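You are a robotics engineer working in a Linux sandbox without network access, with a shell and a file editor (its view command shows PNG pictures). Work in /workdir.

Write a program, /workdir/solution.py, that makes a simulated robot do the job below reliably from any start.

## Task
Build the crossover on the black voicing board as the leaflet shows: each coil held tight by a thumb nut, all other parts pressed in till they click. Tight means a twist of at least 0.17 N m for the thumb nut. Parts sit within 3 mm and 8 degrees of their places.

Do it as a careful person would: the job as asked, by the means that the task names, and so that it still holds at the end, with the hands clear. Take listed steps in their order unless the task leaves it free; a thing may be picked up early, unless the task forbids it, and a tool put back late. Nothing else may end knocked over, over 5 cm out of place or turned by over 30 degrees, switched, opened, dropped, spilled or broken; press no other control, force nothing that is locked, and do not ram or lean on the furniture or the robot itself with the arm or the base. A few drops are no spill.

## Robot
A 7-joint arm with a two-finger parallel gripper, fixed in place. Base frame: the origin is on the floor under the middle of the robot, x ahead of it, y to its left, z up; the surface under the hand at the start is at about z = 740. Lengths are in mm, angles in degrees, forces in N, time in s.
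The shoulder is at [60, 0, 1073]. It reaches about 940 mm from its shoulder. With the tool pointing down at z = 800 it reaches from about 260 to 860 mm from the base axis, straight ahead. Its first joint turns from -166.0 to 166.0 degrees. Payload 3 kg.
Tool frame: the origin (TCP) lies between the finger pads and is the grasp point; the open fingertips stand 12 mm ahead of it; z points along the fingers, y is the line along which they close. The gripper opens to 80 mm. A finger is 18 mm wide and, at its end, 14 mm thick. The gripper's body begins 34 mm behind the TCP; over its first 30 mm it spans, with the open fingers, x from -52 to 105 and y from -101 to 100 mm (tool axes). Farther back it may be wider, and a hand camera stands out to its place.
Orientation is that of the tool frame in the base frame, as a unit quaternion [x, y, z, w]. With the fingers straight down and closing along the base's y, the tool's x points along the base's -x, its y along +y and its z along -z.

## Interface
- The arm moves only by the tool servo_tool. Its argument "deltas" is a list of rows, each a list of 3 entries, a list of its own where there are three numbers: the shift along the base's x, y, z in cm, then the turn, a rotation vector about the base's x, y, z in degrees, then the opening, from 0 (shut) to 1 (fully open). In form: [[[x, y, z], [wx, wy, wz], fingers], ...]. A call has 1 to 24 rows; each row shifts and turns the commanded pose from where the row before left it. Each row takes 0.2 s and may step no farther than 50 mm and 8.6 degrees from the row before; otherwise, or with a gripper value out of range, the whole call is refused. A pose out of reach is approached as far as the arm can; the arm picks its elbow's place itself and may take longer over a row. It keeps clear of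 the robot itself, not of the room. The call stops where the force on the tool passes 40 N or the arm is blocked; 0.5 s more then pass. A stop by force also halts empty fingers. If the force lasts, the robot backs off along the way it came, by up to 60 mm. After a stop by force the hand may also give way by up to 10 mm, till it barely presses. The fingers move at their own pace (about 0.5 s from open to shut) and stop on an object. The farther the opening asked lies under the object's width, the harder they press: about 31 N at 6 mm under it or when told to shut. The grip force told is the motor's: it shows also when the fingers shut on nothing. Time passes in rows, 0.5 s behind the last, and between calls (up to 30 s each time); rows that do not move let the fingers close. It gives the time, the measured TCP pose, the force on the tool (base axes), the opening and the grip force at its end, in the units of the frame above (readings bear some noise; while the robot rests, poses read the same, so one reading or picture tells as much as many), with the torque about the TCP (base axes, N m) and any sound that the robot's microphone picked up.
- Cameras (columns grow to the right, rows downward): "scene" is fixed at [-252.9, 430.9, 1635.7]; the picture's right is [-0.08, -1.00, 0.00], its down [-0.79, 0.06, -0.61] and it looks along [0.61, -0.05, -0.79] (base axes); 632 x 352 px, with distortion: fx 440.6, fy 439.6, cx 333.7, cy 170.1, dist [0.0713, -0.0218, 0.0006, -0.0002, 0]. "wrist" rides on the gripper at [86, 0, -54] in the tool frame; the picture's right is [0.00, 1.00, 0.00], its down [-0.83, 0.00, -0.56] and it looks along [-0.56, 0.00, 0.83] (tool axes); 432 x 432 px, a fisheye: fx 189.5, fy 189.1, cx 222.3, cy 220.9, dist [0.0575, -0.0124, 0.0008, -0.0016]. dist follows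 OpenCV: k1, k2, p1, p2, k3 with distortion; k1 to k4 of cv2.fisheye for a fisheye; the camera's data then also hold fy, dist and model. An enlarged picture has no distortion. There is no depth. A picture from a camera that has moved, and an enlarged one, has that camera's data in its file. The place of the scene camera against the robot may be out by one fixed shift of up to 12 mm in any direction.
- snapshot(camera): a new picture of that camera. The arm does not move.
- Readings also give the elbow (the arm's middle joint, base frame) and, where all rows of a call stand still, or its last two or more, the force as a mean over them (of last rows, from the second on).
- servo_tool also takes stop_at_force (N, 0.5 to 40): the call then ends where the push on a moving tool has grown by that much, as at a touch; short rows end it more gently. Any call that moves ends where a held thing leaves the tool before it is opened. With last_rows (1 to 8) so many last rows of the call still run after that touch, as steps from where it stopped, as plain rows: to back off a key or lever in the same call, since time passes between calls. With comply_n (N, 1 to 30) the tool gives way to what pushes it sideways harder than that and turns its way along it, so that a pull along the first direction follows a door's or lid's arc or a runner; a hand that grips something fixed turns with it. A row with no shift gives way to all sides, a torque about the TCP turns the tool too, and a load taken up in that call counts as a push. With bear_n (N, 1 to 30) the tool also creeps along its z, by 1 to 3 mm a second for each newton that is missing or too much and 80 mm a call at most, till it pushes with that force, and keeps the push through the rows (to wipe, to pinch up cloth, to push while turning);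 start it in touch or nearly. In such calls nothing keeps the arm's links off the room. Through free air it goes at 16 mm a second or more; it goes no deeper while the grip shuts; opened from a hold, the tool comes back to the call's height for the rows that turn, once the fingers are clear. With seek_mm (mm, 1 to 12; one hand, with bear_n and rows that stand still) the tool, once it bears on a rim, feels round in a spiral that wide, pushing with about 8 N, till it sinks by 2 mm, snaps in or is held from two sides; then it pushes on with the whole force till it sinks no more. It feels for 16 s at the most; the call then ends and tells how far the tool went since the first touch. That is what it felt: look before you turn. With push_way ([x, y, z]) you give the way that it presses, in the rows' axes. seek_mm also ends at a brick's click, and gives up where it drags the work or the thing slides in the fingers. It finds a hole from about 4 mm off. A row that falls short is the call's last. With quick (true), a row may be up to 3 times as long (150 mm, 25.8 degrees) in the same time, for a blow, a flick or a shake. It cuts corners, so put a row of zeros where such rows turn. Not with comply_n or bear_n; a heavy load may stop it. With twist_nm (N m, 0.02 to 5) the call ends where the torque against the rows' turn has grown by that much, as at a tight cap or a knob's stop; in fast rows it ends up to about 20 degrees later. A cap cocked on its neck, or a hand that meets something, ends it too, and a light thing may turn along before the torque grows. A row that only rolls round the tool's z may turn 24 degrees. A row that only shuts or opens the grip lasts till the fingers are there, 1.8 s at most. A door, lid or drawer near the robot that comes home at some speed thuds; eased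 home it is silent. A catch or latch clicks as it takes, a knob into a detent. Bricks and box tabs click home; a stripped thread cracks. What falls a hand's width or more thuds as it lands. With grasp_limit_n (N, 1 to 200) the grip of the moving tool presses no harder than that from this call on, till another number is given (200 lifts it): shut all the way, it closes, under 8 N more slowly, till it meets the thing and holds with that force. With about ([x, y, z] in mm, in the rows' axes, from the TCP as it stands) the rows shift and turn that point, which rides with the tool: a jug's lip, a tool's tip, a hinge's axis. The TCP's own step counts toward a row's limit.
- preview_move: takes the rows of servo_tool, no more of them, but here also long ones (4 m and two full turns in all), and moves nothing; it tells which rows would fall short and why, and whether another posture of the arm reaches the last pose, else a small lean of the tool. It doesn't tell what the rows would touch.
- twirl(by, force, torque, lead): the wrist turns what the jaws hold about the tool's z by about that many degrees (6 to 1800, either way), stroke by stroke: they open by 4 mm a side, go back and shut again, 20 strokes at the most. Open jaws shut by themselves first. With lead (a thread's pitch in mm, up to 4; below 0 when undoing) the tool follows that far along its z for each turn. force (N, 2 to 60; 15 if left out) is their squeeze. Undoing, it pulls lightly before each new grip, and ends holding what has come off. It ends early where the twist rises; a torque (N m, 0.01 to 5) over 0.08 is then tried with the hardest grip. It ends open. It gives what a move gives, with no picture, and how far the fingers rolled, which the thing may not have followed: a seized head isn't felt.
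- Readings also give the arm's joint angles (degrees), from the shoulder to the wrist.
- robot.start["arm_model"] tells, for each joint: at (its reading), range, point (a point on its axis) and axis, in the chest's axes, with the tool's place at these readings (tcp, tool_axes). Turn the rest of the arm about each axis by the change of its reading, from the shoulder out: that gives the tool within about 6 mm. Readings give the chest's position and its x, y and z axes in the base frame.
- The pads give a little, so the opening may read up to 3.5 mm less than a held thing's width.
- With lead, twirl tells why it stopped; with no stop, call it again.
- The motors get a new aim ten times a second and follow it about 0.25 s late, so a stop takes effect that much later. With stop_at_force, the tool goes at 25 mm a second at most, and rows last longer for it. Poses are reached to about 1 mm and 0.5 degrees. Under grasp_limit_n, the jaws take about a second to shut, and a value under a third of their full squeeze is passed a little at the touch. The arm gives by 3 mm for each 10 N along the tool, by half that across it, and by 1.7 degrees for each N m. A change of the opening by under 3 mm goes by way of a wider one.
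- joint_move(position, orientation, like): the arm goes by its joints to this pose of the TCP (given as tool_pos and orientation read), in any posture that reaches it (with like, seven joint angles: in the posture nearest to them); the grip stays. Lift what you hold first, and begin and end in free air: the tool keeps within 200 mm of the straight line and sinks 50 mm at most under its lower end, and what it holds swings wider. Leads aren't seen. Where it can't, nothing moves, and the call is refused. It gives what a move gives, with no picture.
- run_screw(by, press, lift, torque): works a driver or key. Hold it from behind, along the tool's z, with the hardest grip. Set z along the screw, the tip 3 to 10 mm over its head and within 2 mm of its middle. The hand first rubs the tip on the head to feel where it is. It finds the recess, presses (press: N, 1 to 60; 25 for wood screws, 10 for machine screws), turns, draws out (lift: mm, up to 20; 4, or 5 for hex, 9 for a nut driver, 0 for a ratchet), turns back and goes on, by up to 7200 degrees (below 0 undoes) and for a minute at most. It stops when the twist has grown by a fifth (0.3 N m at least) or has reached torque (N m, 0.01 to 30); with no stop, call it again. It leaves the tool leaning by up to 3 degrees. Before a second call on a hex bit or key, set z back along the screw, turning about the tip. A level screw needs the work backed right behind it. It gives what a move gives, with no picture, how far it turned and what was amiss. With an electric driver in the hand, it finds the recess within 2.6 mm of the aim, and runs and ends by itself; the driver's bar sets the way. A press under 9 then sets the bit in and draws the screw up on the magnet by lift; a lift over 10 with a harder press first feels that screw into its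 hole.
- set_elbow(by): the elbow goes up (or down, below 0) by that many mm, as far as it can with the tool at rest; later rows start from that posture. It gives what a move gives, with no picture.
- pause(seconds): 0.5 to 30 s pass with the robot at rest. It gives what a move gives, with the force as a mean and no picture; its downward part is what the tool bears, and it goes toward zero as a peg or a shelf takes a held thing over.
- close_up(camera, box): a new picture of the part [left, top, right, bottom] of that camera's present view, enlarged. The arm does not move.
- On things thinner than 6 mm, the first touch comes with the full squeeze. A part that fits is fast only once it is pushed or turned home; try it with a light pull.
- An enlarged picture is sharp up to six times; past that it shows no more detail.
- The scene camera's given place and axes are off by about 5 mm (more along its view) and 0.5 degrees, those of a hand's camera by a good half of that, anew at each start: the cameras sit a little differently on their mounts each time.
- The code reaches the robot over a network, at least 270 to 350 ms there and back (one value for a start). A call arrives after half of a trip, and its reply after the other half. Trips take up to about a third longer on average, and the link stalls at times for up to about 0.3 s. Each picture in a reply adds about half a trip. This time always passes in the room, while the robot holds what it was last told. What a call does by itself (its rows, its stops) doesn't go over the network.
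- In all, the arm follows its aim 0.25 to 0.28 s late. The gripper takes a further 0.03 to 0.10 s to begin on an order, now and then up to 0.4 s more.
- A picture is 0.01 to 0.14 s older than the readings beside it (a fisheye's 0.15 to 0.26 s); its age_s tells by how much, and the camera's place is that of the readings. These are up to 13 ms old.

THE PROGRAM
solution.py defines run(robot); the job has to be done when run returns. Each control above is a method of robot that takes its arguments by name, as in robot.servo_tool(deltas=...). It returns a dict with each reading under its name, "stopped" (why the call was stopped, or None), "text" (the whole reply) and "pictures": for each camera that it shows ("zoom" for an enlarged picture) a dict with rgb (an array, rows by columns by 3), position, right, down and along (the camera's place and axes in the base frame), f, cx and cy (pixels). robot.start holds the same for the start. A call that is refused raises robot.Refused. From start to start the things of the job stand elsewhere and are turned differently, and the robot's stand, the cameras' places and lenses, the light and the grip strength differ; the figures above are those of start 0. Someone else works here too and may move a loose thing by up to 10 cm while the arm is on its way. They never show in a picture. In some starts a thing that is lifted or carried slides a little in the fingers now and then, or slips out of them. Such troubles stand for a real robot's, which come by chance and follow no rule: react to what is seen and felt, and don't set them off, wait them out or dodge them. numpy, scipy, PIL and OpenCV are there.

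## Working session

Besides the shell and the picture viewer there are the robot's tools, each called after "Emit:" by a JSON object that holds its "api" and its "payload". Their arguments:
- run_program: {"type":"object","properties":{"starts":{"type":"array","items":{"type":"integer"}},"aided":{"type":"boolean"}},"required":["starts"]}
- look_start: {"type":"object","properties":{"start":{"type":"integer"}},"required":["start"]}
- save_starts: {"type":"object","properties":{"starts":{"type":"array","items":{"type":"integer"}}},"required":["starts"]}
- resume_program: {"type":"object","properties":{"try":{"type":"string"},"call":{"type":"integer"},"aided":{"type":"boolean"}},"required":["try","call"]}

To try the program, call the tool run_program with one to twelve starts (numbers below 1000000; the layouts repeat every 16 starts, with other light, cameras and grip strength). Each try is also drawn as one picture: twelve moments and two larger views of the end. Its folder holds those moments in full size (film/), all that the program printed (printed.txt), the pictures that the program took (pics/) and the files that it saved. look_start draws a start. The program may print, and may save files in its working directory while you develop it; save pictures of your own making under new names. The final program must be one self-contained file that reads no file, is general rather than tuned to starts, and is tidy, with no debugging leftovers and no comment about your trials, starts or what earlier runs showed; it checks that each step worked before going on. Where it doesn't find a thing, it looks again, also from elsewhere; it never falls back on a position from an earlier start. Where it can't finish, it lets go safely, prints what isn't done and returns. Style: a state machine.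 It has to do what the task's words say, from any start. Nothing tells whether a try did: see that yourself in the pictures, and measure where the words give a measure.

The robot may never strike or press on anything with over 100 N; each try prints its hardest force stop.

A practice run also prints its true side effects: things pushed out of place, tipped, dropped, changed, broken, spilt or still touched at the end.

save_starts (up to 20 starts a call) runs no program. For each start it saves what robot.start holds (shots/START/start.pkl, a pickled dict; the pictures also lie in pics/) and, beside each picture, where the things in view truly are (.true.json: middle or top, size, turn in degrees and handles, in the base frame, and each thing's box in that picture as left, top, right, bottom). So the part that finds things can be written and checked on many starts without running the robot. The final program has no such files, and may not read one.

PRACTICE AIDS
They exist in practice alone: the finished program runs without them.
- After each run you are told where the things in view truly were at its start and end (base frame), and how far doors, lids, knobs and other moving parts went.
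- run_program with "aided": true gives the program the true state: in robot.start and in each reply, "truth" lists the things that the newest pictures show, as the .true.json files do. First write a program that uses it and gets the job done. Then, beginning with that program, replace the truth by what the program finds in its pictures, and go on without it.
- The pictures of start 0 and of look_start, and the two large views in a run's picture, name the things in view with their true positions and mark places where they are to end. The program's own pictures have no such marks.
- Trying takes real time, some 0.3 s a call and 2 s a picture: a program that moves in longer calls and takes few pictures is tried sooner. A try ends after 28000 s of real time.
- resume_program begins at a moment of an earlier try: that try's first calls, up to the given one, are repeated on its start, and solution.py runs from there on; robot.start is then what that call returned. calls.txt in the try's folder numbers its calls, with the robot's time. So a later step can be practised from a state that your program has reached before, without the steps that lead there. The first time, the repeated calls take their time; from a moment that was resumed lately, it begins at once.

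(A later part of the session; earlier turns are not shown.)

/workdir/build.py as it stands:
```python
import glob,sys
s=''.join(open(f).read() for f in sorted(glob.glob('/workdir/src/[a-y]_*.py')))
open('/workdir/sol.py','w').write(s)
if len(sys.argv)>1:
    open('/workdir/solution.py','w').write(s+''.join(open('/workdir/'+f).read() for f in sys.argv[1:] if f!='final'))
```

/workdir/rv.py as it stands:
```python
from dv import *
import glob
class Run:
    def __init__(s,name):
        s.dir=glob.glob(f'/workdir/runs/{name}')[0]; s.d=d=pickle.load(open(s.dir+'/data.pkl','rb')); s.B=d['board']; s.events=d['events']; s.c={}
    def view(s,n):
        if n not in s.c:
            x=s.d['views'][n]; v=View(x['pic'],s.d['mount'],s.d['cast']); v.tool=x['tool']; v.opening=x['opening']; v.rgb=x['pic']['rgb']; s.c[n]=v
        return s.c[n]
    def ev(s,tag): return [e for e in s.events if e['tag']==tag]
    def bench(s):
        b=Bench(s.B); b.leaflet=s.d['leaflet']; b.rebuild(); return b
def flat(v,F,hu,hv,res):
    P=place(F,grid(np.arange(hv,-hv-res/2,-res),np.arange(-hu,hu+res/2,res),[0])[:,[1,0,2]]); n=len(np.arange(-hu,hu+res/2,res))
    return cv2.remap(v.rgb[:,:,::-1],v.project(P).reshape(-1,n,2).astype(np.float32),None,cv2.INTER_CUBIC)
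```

Emit:
{"api": "run_program", "payload": {"starts": [0,1,2,3,4,5,6,7,8,9,10,11]}}

```text
start 0: the program ran to its end; ended at 2749 s after 779 calls; force stops 0; side effects: none; picture: runs/022_start0/film.png
truly, at the start (base frame, mm): cream coil middle [199.0, 693.0, 753.0], turned -158.0 degrees; orange coil middle [273.0, 619.0, 751.0], turned 54.0 degrees; grey coil middle [147.0, 461.0, 749.0], turned 80.0 degrees; white resistor middle [200.0, 312.0, 746.0], turned -156.0 degrees; green resistor middle [363.0, 559.0, 746.0], turned -51.0 degrees; white resistor middle [411.0, 119.0, 746.0], turned 105.0 degrees; terminal block middle [623.0, 78.0, 752.0], turned -47.0 degrees; terminal block middle [451.0, 222.0, 752.0], turned 121.0 degrees; terminal block middle [498.0, 83.0, 752.0], turned -162.0 degrees; thumb nut middle [177.0, 517.0, 747.0], turned 141.0 degrees; thumb nut middle [117.0, 363.0, 747.0], turned 30.0 degrees; thumb nut middle [101.0, 516.0, 747.0], turned 5.0 degrees; red capacitor middle [585.0, 263.0, 767.0], turned -45.0 degrees; blue capacitor middle [635.0, 214.0, 764.0], turned -45.0 degrees; yellow capacitor middle [596.0, 177.0, 762.0], turned -45.0 degrees; round capacitor middle [547.0, 227.0, 770.0], turned -45.0 degrees
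truly, at the end (base frame, mm): cream coil middle [327.0, 501.0, 771.0], turned -177.0 degrees; orange coil middle [385.0, 442.0, 769.0], turned 40.0 degrees; grey coil middle [435.0, 393.0, 767.0], turned 4.0 degrees; white resistor middle [363.0, 283.0, 769.0], turned 135.0 degrees; green resistor middle [314.0, 332.0, 769.0], turned 135.0 degrees; white resistor middle [265.0, 382.0, 769.0], turned 135.0 degrees; terminal block middle [263.0, 477.0, 770.0], turned -45.0 degrees; terminal block middle [417.0, 246.0, 770.0], turned 135.0 degrees; terminal block middle [229.0, 443.0, 770.0], turned 135.0 degrees; thumb nut middle [327.0, 501.0, 791.0], turned -143.0 degrees; thumb nut middle [435.0, 392.0, 784.0], turned 82.0 degrees; thumb nut middle [385.0, 442.0, 787.0], turned -14.0 degrees; red capacitor middle [304.0, 431.0, 780.0], turned -45.0 degrees; blue capacitor middle [351.0, 384.0, 777.0], turned -45.0 degrees; yellow capacitor middle [391.0, 343.0, 773.0], turned -45.0 degrees; round capacitor middle [490.0, 340.0, 782.0], turned -45.0 degrees
left 0 robot s 2749.2 cpu 254 pics 113

start 1: the program ran to its end; ended at 710 s after 241 calls; force stops 0; side effects: none; picture: runs/022_start1/film.png
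truly, at the start (base frame, mm): cream coil middle [233.0, 840.0, 753.0], turned -56.0 degrees; orange coil middle [297.0, 693.0, 751.0], turned -71.0 degrees; grey coil middle [100.0, 647.0, 749.0], turned -31.0 degrees; white resistor middle [157.0, 776.0, 746.0], turned 165.0 degrees; green resistor middle [290.0, 421.0, 746.0], turned 85.0 degrees; white resistor middle [501.0, 319.0, 746.0], turned -153.0 degrees; terminal block middle [410.0, 358.0, 752.0], turned -171.0 degrees; terminal block middle [635.0, 151.0, 752.0], turned -112.0 degrees; terminal block middle [735.0, 437.0, 752.0], turned -168.0 degrees; thumb nut middle [221.0, 606.0, 747.0], turned -174.0 degrees; thumb nut middle [178.0, 500.0, 747.0], turned -14.0 degrees; thumb nut middle [168.0, 625.0, 747.0], turned -36.0 degrees; red capacitor middle [656.0, 404.0, 767.0], turned -45.0 degrees; blue capacitor middle [706.0, 355.0, 764.0], turned -45.0 degrees; yellow capacitor middle [667.0, 319.0, 762.0], turned -45.0 degrees; round capacitor middle [631.0, 272.0, 767.0], turned 155.0 degrees
truly, at the end (base frame, mm): cream coil middle [233.0, 840.0, 753.0], turned -56.0 degrees; orange coil middle [297.0, 693.0, 751.0], turned -71.0 degrees; grey coil middle [100.0, 647.0, 749.0], turned -31.0 degrees; white resistor middle [434.0, 424.0, 768.0], turned -45.0 degrees; green resistor middle [385.0, 474.0, 769.0], turned 135.0 degrees; white resistor middle [335.0, 523.0, 769.0], turned -45.0 degrees; terminal block middle [410.0, 358.0, 752.0], turned -171.0 degrees; terminal block middle [635.0, 151.0, 752.0], turned -112.0 degrees; terminal block middle [735.0, 437.0, 752.0], turned -168.0 degrees; thumb nut middle [221.0, 606.0, 747.0], turned -174.0 degrees; thumb nut middle [178.0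, 500.0, 747.0], turned -14.0 degrees; thumb nut middle [168.0, 625.0, 747.0], turned -36.0 degrees; red capacitor middle [656.0, 404.0, 767.0], turned -45.0 degrees; blue capacitor middle [706.0, 355.0, 764.0], turned -45.0 degrees; yellow capacitor middle [667.0, 319.0, 762.0], turned -45.0 degrees; round capacitor middle [631.0, 272.0, 767.0], turned 155.0 degrees
left 14 robot s 709.5 cpu 223 pics 60

start 2: the program ran to its end; ended at 1744 s after 808 calls; force stops 0; side effects: none; picture: runs/022_start2/film.png
truly, at the start (base frame, mm): cream coil middle [285.0, 690.0, 753.0], turned -6.0 degrees; orange coil middle [406.0, 625.0, 751.0], turned 111.0 degrees; grey coil middle [152.0, 550.0, 749.0], turned 130.0 degrees; white resistor middle [239.0, 243.0, 746.0], turned -85.0 degrees; green resistor middle [319.0, 554.0, 746.0], turned 83.0 degrees; white resistor middle [192.0, 301.0, 746.0], turned -10.0 degrees; terminal block middle [526.0, 32.0, 752.0], turned 46.0 degrees; terminal block middle [407.0, 134.0, 752.0], turned 100.0 degrees; terminal block middle [474.0, 7.0, 752.0], turned 130.0 degrees; thumb nut middle [226.0, 567.0, 747.0], turned 127.0 degrees; thumb nut middle [181.0, 425.0, 747.0], turned -80.0 degrees; thumb nut middle [114.0, 639.0, 747.0], turned -131.0 degrees; red capacitor middle [621.0, 228.0, 767.0], turned -45.0 degrees; blue capacitor middle [670.0, 178.0, 764.0], turned -45.0 degrees; yellow capacitor middle [631.0, 142.0, 762.0], turned -45.0 degrees; round capacitor middle [581.0, 226.0, 767.0], turned 9.0 degrees
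truly, at the end (base frame, mm): cream coil middle [285.0, 690.0, 753.0], turned -6.0 degrees; orange coil middle [406.0, 625.0, 751.0], turned 111.0 degrees; grey coil middle [152.0, 550.0, 749.0], turned 130.0 degrees; white resistor middle [300.0, 347.0, 768.0], turned -45.0 degrees; green resistor middle [349.0, 297.0, 768.0], turned 135.0 degrees; white resistor middle [399.0, 247.0, 769.0], turned -45.0 degrees; terminal block middle [453.0, 211.0, 770.0], turned -45.0 degrees; terminal block middle [298.0, 441.0, 770.0], turned 136.0 degrees; terminal block middle [264.0, 407.0, 770.0], turned 135.0 degrees; thumb nut middle [226.0, 567.0, 747.0], turned 127.0 degrees; thumb nut middle [181.0, 425.0, 747.0], turned -80.0 degrees; thumb nut middle [114.0, 639.0, 747.0], turned -131.0 degrees; red capacitor middle [621.0, 228.0, 767.0], turned -45.0 degrees; blue capacitor middle [670.0, 178.0, 764.0], turned -45.0 degrees; yellow capacitor middle [631.0, 142.0, 762.0], turned -45.0 degrees; round capacitor middle [581.0, 226.0, 767.0], turned 9.0 degrees
left 11 robot s 1744.2 cpu 314 pics 69

start 3: the program ran to its end; ended at 2376 s after 552 calls; force stops 0; side effects: none; picture: runs/022_start3/film.png
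truly, at the start (base frame, mm): cream coil middle [267.0, 806.0, 753.0], turned 125.0 degrees; orange coil middle [235.0, 672.0, 751.0], turned -43.0 degrees; grey coil middle [95.0, 718.0, 749.0], turned -14.0 degrees; white resistor middle [181.0, 565.0, 746.0], turned -173.0 degrees; green resistor middle [262.0, 322.0, 746.0], turned -168.0 degrees; white resistor middle [528.0, 79.0, 746.0], turned 19.0 degrees; terminal block middle [426.0, 184.0, 752.0], turned -40.0 degrees; terminal block middle [418.0, 244.0, 752.0], turned -4.0 degrees; terminal block middle [293.0, 269.0, 752.0], turned -87.0 degrees; thumb nut middle [125.0, 618.0, 747.0], turned 170.0 degrees; thumb nut middle [141.0, 419.0, 747.0], turned 9.0 degrees; thumb nut middle [96.0, 574.0, 747.0], turned -112.0 degrees; red capacitor middle [586.0, 334.0, 767.0], turned -44.0 degrees; blue capacitor middle [635.0, 284.0, 764.0], turned -45.0 degrees; yellow capacitor middle [596.0, 248.0, 762.0], turned -45.0 degrees; round capacitor middle [568.0, 305.0, 774.0], turned -36.0 degrees
truly, at the end (base frame, mm): cream coil middle [326.0, 571.0, 771.0], turned 169.0 degrees; orange coil middle [385.0, 512.0, 769.0], turned -117.0 degrees; grey coil middle [434.0, 463.0, 767.0], turned -33.0 degrees; white resistor middle [264.0, 453.0, 769.0], turned 135.0 degrees; green resistor middle [314.0, 403.0, 768.0], turned 135.0 degrees; white resistor middle [363.0, 354.0, 769.0], turned 135.0 degrees; terminal block middle [417.0, 317.0, 770.0], turned -45.0 degrees; terminal block middle [263.0, 547.0, 770.0], turned -45.0 degrees; terminal block middle [229.0, 513.0, 770.0], turned 135.0 degrees; thumb nut middle [385.0, 513.0, 787.0], turned -178.0 degrees; thumb nut middle [435.0, 463.0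, 784.0], turned -59.0 degrees; thumb nut middle [327.0, 571.0, 791.0], turned -65.0 degrees; red capacitor middle [303.0, 502.0, 780.0], turned -45.0 degrees; blue capacitor middle [351.0, 454.0, 776.0], turned -45.0 degrees; yellow capacitor middle [392.0, 413.0, 774.0], turned -45.0 degrees; round capacitor middle [492.0, 410.0, 782.0], turned -45.0 degrees
left 0 robot s 2375.8 cpu 200 pics 102

start 4: the program ran to its end; ended at 1626 s after 444 calls; force stops 0; side effects: none; picture: runs/022_start4/film.png
truly, at the start (base frame, mm): cream coil middle [545.0, 447.0, 753.0], turned 102.0 degrees; orange coil middle [659.0, 322.0, 751.0], turned 97.0 degrees; grey coil middle [585.0, 349.0, 749.0], turned -80.0 degrees; white resistor middle [410.0, 456.0, 746.0], turned -125.0 degrees; green resistor middle [333.0, 17.0, 746.0], turned -52.0 degrees; white resistor middle [362.0, 100.0, 746.0], turned -100.0 degrees; terminal block middle [438.0, -155.0, 752.0], turned 62.0 degrees; terminal block middle [683.0, -107.0, 752.0], turned -145.0 degrees; terminal block middle [408.0, -232.0, 752.0], turned -13.0 degrees; thumb nut middle [450.0, 291.0, 747.0], turned 106.0 degrees; thumb nut middle [491.0, 374.0, 747.0], turned 1.0 degrees; thumb nut middle [329.0, 200.0, 747.0], turned 67.0 degrees; red capacitor middle [600.0, -128.0, 767.0], turned -90.0 degrees; blue capacitor middle [600.0, -198.0, 764.0], turned -90.0 degrees; yellow capacitor middle [547.0, -196.0, 762.0], turned -90.0 degrees; round capacitor middle [487.0, -203.0, 767.0], turned 86.0 degrees
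truly, at the end (base frame, mm): cream coil middle [545.0, 447.0, 753.0], turned 102.0 degrees; orange coil middle [659.0, 322.0, 751.0], turned 97.0 degrees; grey coil middle [585.0, 349.0, 749.0], turned -80.0 degrees; green resistor middle [457.0, 113.0, 768.0], turned 90.0 degrees; white resistor middle [457.0, 183.0, 769.0], turned -90.0 degrees; terminal block middle [469.0, -21.0, 770.0], turned 90.0 degrees; terminal block middle [523.0, 251.0, 770.0], turned -90.0 degrees; terminal block middle [475.0, 251.0, 770.0], turned -91.0 degrees; thumb nut middle [450.0, 291.0, 747.0], turned 106.0 degrees; thumb nut middle [491.0, 374.0, 747.0], turned 1.0 degrees; thumb nut middle [329.0, 200.0, 747.0], turned 67.0 degrees; red capacitor middle [600.0, -128.0, 767.0], turned -90.0 degrees; blue capacitor middle [600.0, -198.0, 764.0], turned -90.0 degrees; yellow capacitor middle [547.0, -196.0, 762.0], turned -90.0 degrees; round capacitor middle [487.0, -203.0, 767.0], turned 86.0 degrees; round capacitor middle [531.0, -151.0, 768.0], turned -116.0 degrees
left 11 robot s 1625.6 cpu 653 pics 72

start 5: the program ran to its end; ended at 2200 s after 615 calls; force stops 1, the hardest at 40 N; side effects: none; picture: runs/022_start5/film.png
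truly, at the start (base frame, mm): cream coil middle [733.0, 493.0, 753.0], turned 167.0 degrees; orange coil middle [706.0, 347.0, 751.0], turned -74.0 degrees; grey coil middle [588.0, 465.0, 749.0], turned 10.0 degrees; white resistor middle [517.0, 551.0, 746.0], turned 23.0 degrees; green resistor middle [376.0, 266.0, 746.0], turned -85.0 degrees; white resistor middle [423.0, 93.0, 746.0], turned 88.0 degrees; terminal block middle [381.0, 117.0, 752.0], turned -29.0 degrees; terminal block middle [453.0, -69.0, 752.0], turned -96.0 degrees; terminal block middle [547.0, -260.0, 752.0], turned -171.0 degrees; thumb nut middle [623.0, 330.0, 747.0], turned -165.0 degrees; thumb nut middle [493.0, 360.0, 747.0], turned -96.0 degrees; thumb nut middle [398.0, 348.0, 747.0], turned 174.0 degrees; red capacitor middle [650.0, -128.0, 767.0], turned -90.0 degrees; blue capacitor middle [650.0, -198.0, 764.0], turned -90.0 degrees; yellow capacitor middle [597.0, -196.0, 762.0], turned -90.0 degrees; round capacitor middle [582.0, -157.0, 768.0], turned 139.0 degrees
truly, at the end (base frame, mm): cream coil middle [635.0, 223.0, 771.0], turned -163.0 degrees; orange coil middle [635.0, 140.0, 769.0], turned 107.0 degrees; grey coil middle [634.0, 70.0, 767.0], turned 9.0 degrees; white resistor middle [507.0, 43.0, 768.0], turned 90.0 degrees; green resistor middle [507.0, 113.0, 768.0], turned -90.0 degrees; white resistor middle [507.0, 183.0, 768.0], turned 90.0 degrees; terminal block middle [573.0, 251.0, 770.0], turned -90.0 degrees; terminal block middle [525.0, 251.0, 770.0], turned -90.0 degrees; terminal block middle [519.0, -21.0, 770.0], turned -90.0 degrees; thumb nut middle [635.0, 140.0, 787.0], turned 35.0 degrees; thumb nut middle [635.0, 70.0,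 784.0], turned -119.0 degrees; thumb nut middle [635.0, 223.0, 791.0], turned 116.0 degrees; red capacitor middle [569.0, 190.0, 779.0], turned -90.0 degrees; blue capacitor middle [569.0, 123.0, 776.0], turned -90.0 degrees; yellow capacitor middle [569.0, 66.0, 774.0], turned -90.0 degrees; round capacitor middle [577.0, -6.0, 782.0], turned -90.0 degrees
left 0 robot s 2199.9 cpu 145 pics 90

start 6: the program ran to its end; ended at 2742 s after 570 calls; force stops 0; side effects: none; picture: runs/022_start6/film.png
truly, at the start (base frame, mm): cream coil middle [87.0, 835.0, 753.0], turned -37.0 degrees; orange coil middle [184.0, 688.0, 751.0], turned -46.0 degrees; grey coil middle [97.0, 625.0, 749.0], turned 45.0 degrees; white resistor middle [15.0, 623.0, 746.0], turned 146.0 degrees; green resistor middle [0.0, 481.0, 746.0], turned -141.0 degrees; white resistor middle [188.0, 302.0, 746.0], turned -97.0 degrees; terminal block middle [250.0, 223.0, 752.0], turned 40.0 degrees; terminal block middle [419.0, 515.0, 752.0], turned -88.0 degrees; terminal block middle [488.0, 436.0, 752.0], turned -135.0 degrees; thumb nut middle [76.0, 481.0, 747.0], turned -46.0 degrees; thumb nut middle [41.0, 559.0, 747.0], turned 85.0 degrees; thumb nut middle [-77.0, 589.0, 747.0], turned 71.0 degrees; red capacitor middle [515.0, 334.0, 767.0], turned -44.0 degrees; blue capacitor middle [564.0, 284.0, 764.0], turned -45.0 degrees; yellow capacitor middle [525.0, 248.0, 762.0], turned -45.0 degrees; round capacitor middle [500.0, 304.0, 774.0], turned -54.0 degrees
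truly, at the end (base frame, mm): cream coil middle [256.0, 572.0, 771.0], turned 160.0 degrees; orange coil middle [315.0, 513.0, 769.0], turned -92.0 degrees; grey coil middle [364.0, 464.0, 767.0], turned 153.0 degrees; white resistor middle [293.0, 354.0, 769.0], turned 135.0 degrees; green resistor middle [243.0, 403.0, 768.0], turned -45.0 degrees; white resistor middle [194.0, 453.0, 768.0], turned -45.0 degrees; terminal block middle [346.0, 317.0, 770.0], turned -45.0 degrees; terminal block middle [192.0, 547.0, 770.0], turned -45.0 degrees; thumb nut middle [364.0, 463.0, 784.0], turned -151.0 degrees; thumb nut middle [256.0, 571.0, 791.0], turned -26.0 degrees; thumb nut middle [315.0, 513.0, 787.0], turned 125.0 degrees; red capacitor middle [233.0, 502.0, 779.0], turned -45.0 degrees; blue capacitor middle [280.0, 454.0, 776.0], turned -45.0 degrees; yellow capacitor middle [321.0, 413.0, 774.0], turned -45.0 degrees; round capacitor middle [420.0, 411.0, 782.0], turned 135.0 degrees; round capacitor middle [377.0, 368.0, 782.0], turned 135.0 degrees
left 0 robot s 2741.7 cpu 192 pics 100

start 7: the program ran to its end; ended at 1726 s after 577 calls; force stops 0; side effects: none; picture: runs/022_start7/film.png
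truly, at the start (base frame, mm): cream coil middle [791.0, 430.0, 753.0], turned -84.0 degrees; orange coil middle [610.0, 341.0, 751.0], turned 96.0 degrees; grey coil middle [659.0, 423.0, 749.0], turned 111.0 degrees; white resistor middle [695.0, 283.0, 746.0], turned 129.0 degrees; green resistor middle [406.0, 255.0, 746.0], turned 98.0 degrees; white resistor middle [403.0, -24.0, 746.0], turned 133.0 degrees; terminal block middle [418.0, -96.0, 752.0], turned 41.0 degrees; terminal block middle [428.0, -229.0, 752.0], turned 14.0 degrees; terminal block middle [453.0, -356.0, 752.0], turned -114.0 degrees; thumb nut middle [553.0, 309.0, 747.0], turned -29.0 degrees; thumb nut middle [489.0, 340.0, 747.0], turned 177.0 degrees; thumb nut middle [535.0, 369.0, 747.0], turned -99.0 degrees; red capacitor middle [650.0, -178.0, 767.0], turned -90.0 degrees; blue capacitor middle [650.0, -248.0, 764.0], turned -90.0 degrees; yellow capacitor middle [597.0, -246.0, 762.0], turned -90.0 degrees; round capacitor middle [597.0, -176.0, 770.0], turned -90.0 degrees
truly, at the end (base frame, mm): cream coil middle [791.0, 430.0, 753.0], turned -84.0 degrees; orange coil middle [610.0, 341.0, 751.0], turned 96.0 degrees; grey coil middle [659.0, 423.0, 749.0], turned 111.0 degrees; white resistor middle [507.0, 133.0, 768.0], turned 90.0 degrees; green resistor middle [507.0, 63.0, 769.0], turned 90.0 degrees; white resistor middle [507.0, -7.0, 768.0], turned 90.0 degrees; terminal block middle [525.0, 201.0, 770.0], turned 90.0 degrees; terminal block middle [573.0, 201.0, 770.0], turned 90.0 degrees; terminal block middle [519.0, -71.0, 770.0], turned -90.0 degrees; thumb nut middle [553.0, 309.0, 747.0], turned -29.0 degrees; thumb nut middle [489.0, 340.0, 747.0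], turned 177.0 degrees; thumb nut middle [535.0, 369.0, 747.0], turned -99.0 degrees; red capacitor middle [650.0, -178.0, 767.0], turned -90.0 degrees; blue capacitor middle [650.0, -248.0, 764.0], turned -90.0 degrees; yellow capacitor middle [597.0, -246.0, 762.0], turned -90.0 degrees; round capacitor middle [597.0, -176.0, 770.0], turned -90.0 degrees
left 11 robot s 1725.9 cpu 587 pics 72

start 8: the program did not end by itself; ended at 662 s after 269 calls; force stops 0; side effects: none; picture: runs/022_start8/film.png
truly, at the start (base frame, mm): cream coil middle [272.0, 829.0, 753.0], turned 75.0 degrees; orange coil middle [255.0, 705.0, 751.0], turned 55.0 degrees; grey coil middle [150.0, 653.0, 749.0], turned 66.0 degrees; white resistor middle [116.0, 582.0, 746.0], turned -103.0 degrees; green resistor middle [150.0, 450.0, 746.0], turned -29.0 degrees; white resistor middle [346.0, 296.0, 746.0], turned 19.0 degrees; terminal block middle [525.0, 88.0, 752.0], turned 42.0 degrees; terminal block middle [395.0, 210.0, 752.0], turned 158.0 degrees; terminal block middle [476.0, 250.0, 752.0], turned 169.0 degrees; thumb nut middle [264.0, 431.0, 747.0], turned -13.0 degrees; thumb nut middle [172.0, 498.0, 747.0], turned -69.0 degrees; thumb nut middle [91.0, 628.0, 747.0], turned 45.0 degrees; red capacitor middle [621.0, 369.0, 767.0], turned -45.0 degrees; blue capacitor middle [670.0, 320.0, 764.0], turned -45.0 degrees; yellow capacitor middle [631.0, 284.0, 762.0], turned -45.0 degrees; round capacitor middle [582.0, 333.0, 770.0], turned -45.0 degrees
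truly, at the end (base frame, mm): cream coil middle [362.0, 606.0, 771.0], turned 35.0 degrees; orange coil middle [421.0, 548.0, 769.0], turned 68.0 degrees; grey coil middle [470.0, 499.0, 767.0], turned 108.0 degrees; white resistor middle [399.0, 389.0, 769.0], turned -45.0 degrees; green resistor middle [349.0, 439.0, 768.0], turned -45.0 degrees; white resistor middle [300.0, 488.0, 769.0], turned 135.0 degrees; terminal block middle [453.0, 352.0, 770.0], turned 135.0 degrees; terminal block middle [264.0, 549.0, 770.0], turned 135.0 degrees; terminal block middle [298.0, 583.0, 770.0], turned 135.0 degrees; thumb nut middle [362.0, 607.0, 795.0], turned 33.0 degrees; thumb nut middle [172.0, 498.0, 747.0], turned -69.0 degrees; thumb nut middle [91.0, 628.0, 747.0], turned 45.0 degrees; red capacitor middle [621.0, 369.0, 767.0], turned -45.0 degrees; blue capacitor middle [670.0, 320.0, 764.0], turned -45.0 degrees; yellow capacitor middle [631.0, 284.0, 762.0], turned -45.0 degrees; round capacitor middle [582.0, 333.0, 770.0], turned -45.0 degrees

start 9: the program did not end by itself; ended at 19584 s after 6573 calls; force stops 0; side effects: xo term1 is still touched; picture: runs/022_start9/film.png
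truly, at the start (base frame, mm): cream coil middle [146.0, 783.0, 753.0], turned 170.0 degrees; orange coil middle [107.0, 700.0, 751.0], turned 78.0 degrees; grey coil middle [26.0, 752.0, 749.0], turned -38.0 degrees; white resistor middle [67.0, 597.0, 746.0], turned 38.0 degrees; green resistor middle [116.0, 378.0, 746.0], turned -42.0 degrees; white resistor middle [239.0, 289.0, 746.0], turned -5.0 degrees; terminal block middle [550.0, 399.0, 752.0], turned -176.0 degrees; terminal block middle [317.0, 215.0, 752.0], turned 1.0 degrees; terminal block middle [358.0, 102.0, 752.0], turned -178.0 degrees; thumb nut middle [226.0, 674.0, 747.0], turned -121.0 degrees; thumb nut middle [81.0, 510.0, 747.0], turned -24.0 degrees; thumb nut middle [41.0, 668.0, 747.0], turned 67.0 degrees; red capacitor middle [515.0, 334.0, 767.0], turned -45.0 degrees; blue capacitor middle [564.0, 284.0, 764.0], turned -45.0 degrees; yellow capacitor middle [525.0, 248.0, 762.0], turned -45.0 degrees; round capacitor middle [476.0, 298.0, 770.0], turned -45.0 degrees
truly, at the end (base frame, mm): cream coil middle [146.0, 783.0, 753.0], turned 170.0 degrees; orange coil middle [107.0, 700.0, 751.0], turned 78.0 degrees; grey coil middle [26.0, 752.0, 749.0], turned -38.0 degrees; white resistor middle [293.0, 353.0, 769.0], turned 135.0 degrees; green resistor middle [243.0, 403.0, 769.0], turned -45.0 degrees; white resistor middle [194.0, 453.0, 768.0], turned -45.0 degrees; terminal block middle [541.0, 144.0, 763.0], turned -120.0 degrees; terminal block middle [317.0, 212.0, 752.0], turned 1.0 degrees; terminal block middle [192.0, 547.0, 770.0], turned -45.0 degrees; thumb nut middle [226.0, 674.0, 747.0], turned -121.0 degrees; thumb nut middle [81.0, 510.0, 747.0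], turned -24.0 degrees; thumb nut middle [41.0, 668.0, 747.0], turned 67.0 degrees; red capacitor middle [515.0, 334.0, 767.0], turned -45.0 degrees; blue capacitor middle [564.0, 284.0, 764.0], turned -45.0 degrees; yellow capacitor middle [525.0, 248.0, 762.0], turned -45.0 degrees; round capacitor middle [476.0, 298.0, 770.0], turned -45.0 degrees

start 10: the program ran to its end; ended at 1244 s after 377 calls; force stops 0; side effects: none; picture: runs/022_start10/film.png
truly, at the start (base frame, mm): cream coil middle [700.0, -130.0, 753.0], turned -143.0 degrees; orange coil middle [560.0, -138.0, 751.0], turned -51.0 degrees; grey coil middle [635.0, -170.0, 749.0], turned 62.0 degrees; white resistor middle [278.0, -122.0, 746.0], turned -148.0 degrees; green resistor middle [149.0, -243.0, 746.0], turned -100.0 degrees; white resistor middle [48.0, -468.0, 746.0], turned 86.0 degrees; terminal block middle [227.0, -222.0, 752.0], turned 29.0 degrees; terminal block middle [230.0, -699.0, 752.0], turned 71.0 degrees; terminal block middle [266.0, -518.0, 752.0], turned -100.0 degrees; thumb nut middle [451.0, -145.0, 747.0], turned 164.0 degrees; thumb nut middle [387.0, -51.0, 747.0], turned 3.0 degrees; thumb nut middle [485.0, -56.0, 747.0], turned -41.0 degrees; red capacitor middle [228.0, -550.0, 767.0], turned -135.0 degrees; blue capacitor middle [178.0, -600.0, 764.0], turned -135.0 degrees; yellow capacitor middle [142.0, -561.0, 762.0], turned -135.0 degrees; round capacitor middle [192.0, -511.0, 770.0], turned -135.0 degrees
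truly, at the end (base frame, mm): cream coil middle [700.0, -130.0, 753.0], turned -143.0 degrees; orange coil middle [560.0, -138.0, 751.0], turned -51.0 degrees; grey coil middle [635.0, -170.0, 749.0], turned 62.0 degrees; white resistor middle [248.0, -328.0, 769.0], turned -135.0 degrees; green resistor middle [297.0, -279.0, 768.0], turned -135.0 degrees; white resistor middle [346.0, -229.0, 769.0], turned -135.0 degrees; terminal block middle [407.0, -194.0, 770.0], turned 45.0 degrees; terminal block middle [441.0, -228.0, 770.0], turned 45.0 degrees; terminal block middle [266.0, -518.0, 752.0], turned -100.0 degrees; thumb nut middle [451.0, -145.0, 747.0], turned 164.0 degrees; thumb nut middle [387.0, -51.0, 747.0], turned 3.0 degrees; thumb nut middle [485.0, -56.0, 747.0], turned -41.0 degrees; red capacitor middle [1.0, -492.0, 761.0], turned 180.0 degrees; blue capacitor middle [178.0, -600.0, 764.0], turned -135.0 degrees; yellow capacitor middle [142.0, -561.0, 762.0], turned -135.0 degrees; round capacitor middle [192.0, -511.0, 770.0], turned -135.0 degrees
left 12 robot s 1243.7 cpu 329 pics 82

start 11: the program ran to its end; ended at 3449 s after 1260 calls; force stops 0; side effects: none; picture: runs/022_start11/film.png
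truly, at the start (base frame, mm): cream coil middle [170.0, 795.0, 753.0], turned 123.0 degrees; orange coil middle [286.0, 797.0, 751.0], turned 27.0 degrees; grey coil middle [34.0, 688.0, 749.0], turned -162.0 degrees; white resistor middle [210.0, 507.0, 746.0], turned -22.0 degrees; green resistor middle [317.0, 435.0, 746.0], turned 143.0 degrees; white resistor middle [383.0, 336.0, 746.0], turned -111.0 degrees; terminal block middle [664.0, 513.0, 752.0], turned 139.0 degrees; terminal block middle [573.0, 564.0, 752.0], turned 152.0 degrees; terminal block middle [372.0, 394.0, 752.0], turned 86.0 degrees; thumb nut middle [177.0, 686.0, 747.0], turned 59.0 degrees; thumb nut middle [146.0, 725.0, 747.0], turned -64.0 degrees; thumb nut middle [152.0, 541.0, 747.0], turned -98.0 degrees; red capacitor middle [621.0, 440.0, 767.0], turned -45.0 degrees; blue capacitor middle [670.0, 390.0, 764.0], turned -45.0 degrees; yellow capacitor middle [632.0, 354.0, 762.0], turned -46.0 degrees; round capacitor middle [602.0, 357.0, 767.0], turned -136.0 degrees
truly, at the end (base frame, mm): cream coil middle [362.0, 677.0, 771.0], turned 75.0 degrees; orange coil middle [421.0, 619.0, 769.0], turned -48.0 degrees; grey coil middle [470.0, 570.0, 767.0], turned 125.0 degrees; white resistor middle [399.0, 460.0, 768.0], turned -45.0 degrees; green resistor middle [349.0, 509.0, 768.0], turned 135.0 degrees; white resistor middle [300.0, 559.0, 769.0], turned -45.0 degrees; terminal block middle [453.0, 423.0, 770.0], turned -45.0 degrees; terminal block middle [264.0, 619.0, 770.0], turned 135.0 degrees; terminal block middle [298.0, 653.0, 770.0], turned -45.0 degrees; thumb nut middle [362.0, 677.0, 791.0], turned 131.0 degrees; thumb nut middle [421.0, 619.0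, 787.0], turned -108.0 degrees; thumb nut middle [470.0, 569.0, 784.0], turned -51.0 degrees; red capacitor middle [339.0, 607.0, 779.0], turned -45.0 degrees; blue capacitor middle [386.0, 560.0, 776.0], turned -45.0 degrees; yellow capacitor middle [427.0, 519.0, 774.0], turned -45.0 degrees; round capacitor middle [526.0, 516.0, 782.0], turned -45.0 degrees
left 1 robot s 3449.0 cpu 353 pics 115
```

```bash
cd /workdir
for s in 0 1 2 3 4 5 6 7 8 9 10 11; do echo "== $s"; grep -v '^ \|^>\|in place\|^not done' runs/022_start$s/log.txt | cut -c1-150 | uniq -c | head -14; done; cat runs/022_start8/printed.txt | tail -5
```

```text
== 0
      1 the white resistor has slid in the fingers
      1 inspect: there is no way to look there
      1 look_around: there is no way to look there
      1 the thumb nut has slid in the fingers
      1 choose: no thumb nut is in sight
      1 the yellow capacitor has slid in the fingers
== 1
      7 make_room: there is no way to take the terminal block
== 2
      1 choose: no white resistor is in sight
      1 pick: the fingers closed to 0.0 mm on the terminal block
      6 inspect: there is no way to look there
      1 look_around: there is no way to look there
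      1 inspect: there is no way to look there
      1 look_around: there is no way to look there
      1 inspect: there is no way to look there
      2 look_around: there is no way to look there
      1 inspect: there is no way to look there
      1 look_around: there is no way to look there
      1 inspect: there is no way to look there
== 3
      1 pick: the fingers closed to 0.3 mm on the terminal block
      2 the round capacitor has slid in the fingers
== 4
      8 make_room: there is no way to take the cream coil
== 5
      1 the white resistor has slid in the fingers
      1 the blue capacitor has slid in the fingers
== 6
      1 pick: the fingers closed to 0.0 mm on the white resistor
      1 tighten: the thumb nut does not get tight
      1 the round capacitor has slid in the fingers
== 7
      1 the terminal block has slid in the fingers
      8 make_room: there is no way to take the cream coil
== 8
      1 the orange coil has slid in the fingers
== 9
      3 insert: the hand did not get to its place
== 10
      1 pick: the fingers closed to 0.0 mm on the white resistor
      1 the green resistor has slid in the fingers
      1 make_room: there is no way to take the white resistor
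      6 make_room: there is no way to take the terminal block
== 11
      1 the terminal block has slid in the fingers
      1 choose: no grey coil is in sight
      1 the blue capacitor has slid in the fingers
      1 the round capacitor has slid in the fingers
      1 find_legs: there is no way to look there
      2 inspect: there is no way to look there
      1 find_legs: there is no way to look there
      2 inspect: there is no way to look there
      1 find_legs: there is no way to look there
      2 inspect: there is no way to look there
      1 find_legs: there is no way to look there
      2 inspect: there is no way to look there
      1 find_legs: there is no way to look there
      2 inspect: there is no way to look there
```

```bash
cd /workdir
for s in 0 1 2 3 4 5 6 7 8 9 10 11; do d=runs/022_start$s; echo $s $(stat -c '%y' $d/log.txt | cut -c12-19) $(ls -tr $d/pics 2>/dev/null | wc -l) $(stat -c '%y' $d/pics/$(ls $d/pics | head -1) | cut -c12-19) $(tail -1 $d/calls.txt | cut -c1-80); done; tail -5 runs/022_start8/log.txt; du -sh runs; df -h /workdir | tail -1; grep -n "way \|^insert\|locate\|in place" runs/022_start9/log.txt | sed -n 8,34p | cut -c1-200
```

```text
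0 19:17:16 230 00:00:00 779 2749.2 s servo_tool
1 18:37:31 124 00:00:00 241 709.5 s servo_tool
2 19:01:42 142 00:00:00 808 1744.2 s servo_tool
3 19:09:11 208 00:00:00 552 2375.8 s servo_tool
4 19:04:15 148 00:00:00 444 1625.6 s servo_tool
5 19:05:16 184 00:00:00 615 2199.9 s servo_tool
6 19:17:01 204 00:00:00 570 2741.7 s servo_tool
7 19:05:47 148 00:00:00 577 1725.9 s servo_tool
8 18:31:41 118 00:00:00 269 662.3 s twirl
9 02:03:17 886 00:00:00 6573 19583.6 s servo_tool
10 18:49:31 168 00:00:00 377 1243.7 s servo_tool
11 19:33:24 234 00:00:00 1260 3449.0 s servo_tool
      servo 14 [361.4 607.6 824.4] F [0.05, -0.06, 0.2] w 35.7   
      servo 2 [361.4 606.7 824.7] F [0.5, 0.2, -0.3] w 35.7   
      servo 6 [360.9 607.2 804. ] F [0.9, 0.4, 0.4] w 35.7   
      servo 2 [361.6 606.9 804.2] F [0.5, 0.3, -0.5] w 35.7   
      servo 2 [361.9 606.9 802.9] F [-0.7, 0.1, 0.0] w 35.7   
1.5G	runs
/dev/vda        252G  2.9G   79G   4% /
46:    locate white resistor 0.40 [-259.69  -56.45  -12.  ] yaw 83.3 tilt 0.0 [ 66.59 596.24 745.53] 16s
47:    way fit 12.0 [-0. -0.  8.] [ 596.28   89.37 -319.47  -51.11    0.     -0.  ] [ 423.13   56.63 -297.47   78.33    0.     -0.  ] 1s
61:R3: the white resistor is in place
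64:    locate terminal block 0.62 [ 296.48 -199.41   -6.  ] yaw 46.7 tilt 0.0 [358.37 101.64 751.53] 0s
65:    way fit 14.0 [-0. -0. 12.] [ 316.71   18.73 -309.57  -17.08    2.21    7.17] [ 563.81   76.52 -291.57   58.43   -6.39    3.93] 1s
78:LOW: the terminal block is in place
81:    locate terminal block 0.65 [ 187.31 -148.51   -6.  ] yaw 46.6 tilt 0.0 [317.26 214.86 751.53] 0s
82:    way fit 14.0 [ 0. -0. 12.] [ 336.41   39.7  -309.57  141.9     4.63    5.9 ] [ 521.76   78.99 -291.57   55.96    6.22   -4.2 ] 1s
91:insert: the hand did not get to its place
102:    locate terminal block 0.63 [221.9  146.04  -6.  ] yaw 49.4 tilt 0.0 [550.14 398.5  751.53] 0s
113:    way aside [395.06 -40.    -6.  ] yaw -75.0 tilt 0.0 22.0 [-0. -0.  2.] [ 631.69   39.11 -319.47   55.27    0.     -0.  ] [ 502.08   16.73 -319.47  -46.73   -0.     -0.  ] 17s
126:    locate terminal block 0.64 [ 187.51 -148.52   -6.  ] yaw 46.7 tilt 0.0 [317.4  214.72 751.53] 0s
127:    way fit 14.0 [ 0. -0. 12.] [ 336.43   39.67 -309.57  142.03    4.62    5.91] [ 521.76   78.99 -291.57   55.96    6.22   -4.2 ] 1s
136:insert: the hand did not get to its place
147:    locate terminal block 0.57 [ 189.6  -149.76   -6.  ] yaw 46.8 tilt 0.0 [317.99 212.36 751.53] 0s
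148:    way fit 14.0 [ 0. -0. 12.] [ 335.39   39.29 -309.57  142.46    4.57    5.94] [ 521.76   78.99 -291.57   55.96    6.22   -4.2 ] 1s
157:insert: the hand did not get to its place
169:    locate terminal block 0.68 [395.95 -40.1   -6.  ] yaw 105.2 tilt 0.0 [541.39 143.81 751.53] 0s
180:    way aside [395.06 -40.    -6.  ] yaw -75.0 tilt 0.0 22.0 [-0. -0.  2.] [ 502.41   16.63 -319.47  -46.52    0.      0.  ] [ 502.08   16.73 -319.47  133.27   -0.     -0.  ] 18s
193:    locate terminal block 0.68 [395.47 -39.4   -6.  ] yaw 105.2 tilt 0.0 [541.54 144.64 751.53] 0s
204:    way aside [395.06 -40.    -6.  ] yaw -75.0 tilt 0.0 22.0 [-0. -0.  2.] [ 502.79   16.72 -319.47  133.42    0.      0.  ] [ 502.08   16.73 -319.47  -46.73   -0.     -0.  ] 20s
217:    locate terminal block 0.67 [394.99 -40.01  -6.  ] yaw 104.6 tilt 0.0 [540.77 144.55 751.53] 0s
228:    way aside [395.06 -40.    -6.  ] yaw -75.0 tilt 0.0 22.0 [-0. -0.  2.] [ 502.03   16.73 -319.47  132.83    0.      0.  ] [ 502.08   16.73 -319.47  -46.73   -0.     -0.  ] 21s
243:    locate terminal block 0.67 [395.43 -39.83  -6.  ] yaw 104.4 tilt 0.0 [541.22 144.37 751.53] 0s
254:    way aside [395.06 -40.    -6.  ] yaw -75.0 tilt 0.0 22.0 [-0. -0.  2.] [ 502.4    16.7  -319.47  132.64    0.      0.  ] [ 502.08   16.73 -319.47  -46.73   -0.     -0.  ] 11s
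267:    locate terminal block 0.68 [395.34 -40.1   -6.  ] yaw 105.1 tilt 0.0 [540.96 144.24 751.53] 0s
278:    way aside [395.06 -40.    -6.  ] yaw -75.0 tilt 0.0 22.0 [-0. -0.  2.] [ 502.12   16.69 -319.47  133.38    0.      0.  ] [ 502.08   16.73 -319.47  -46.73   -0.     -0.  ] 12s
```

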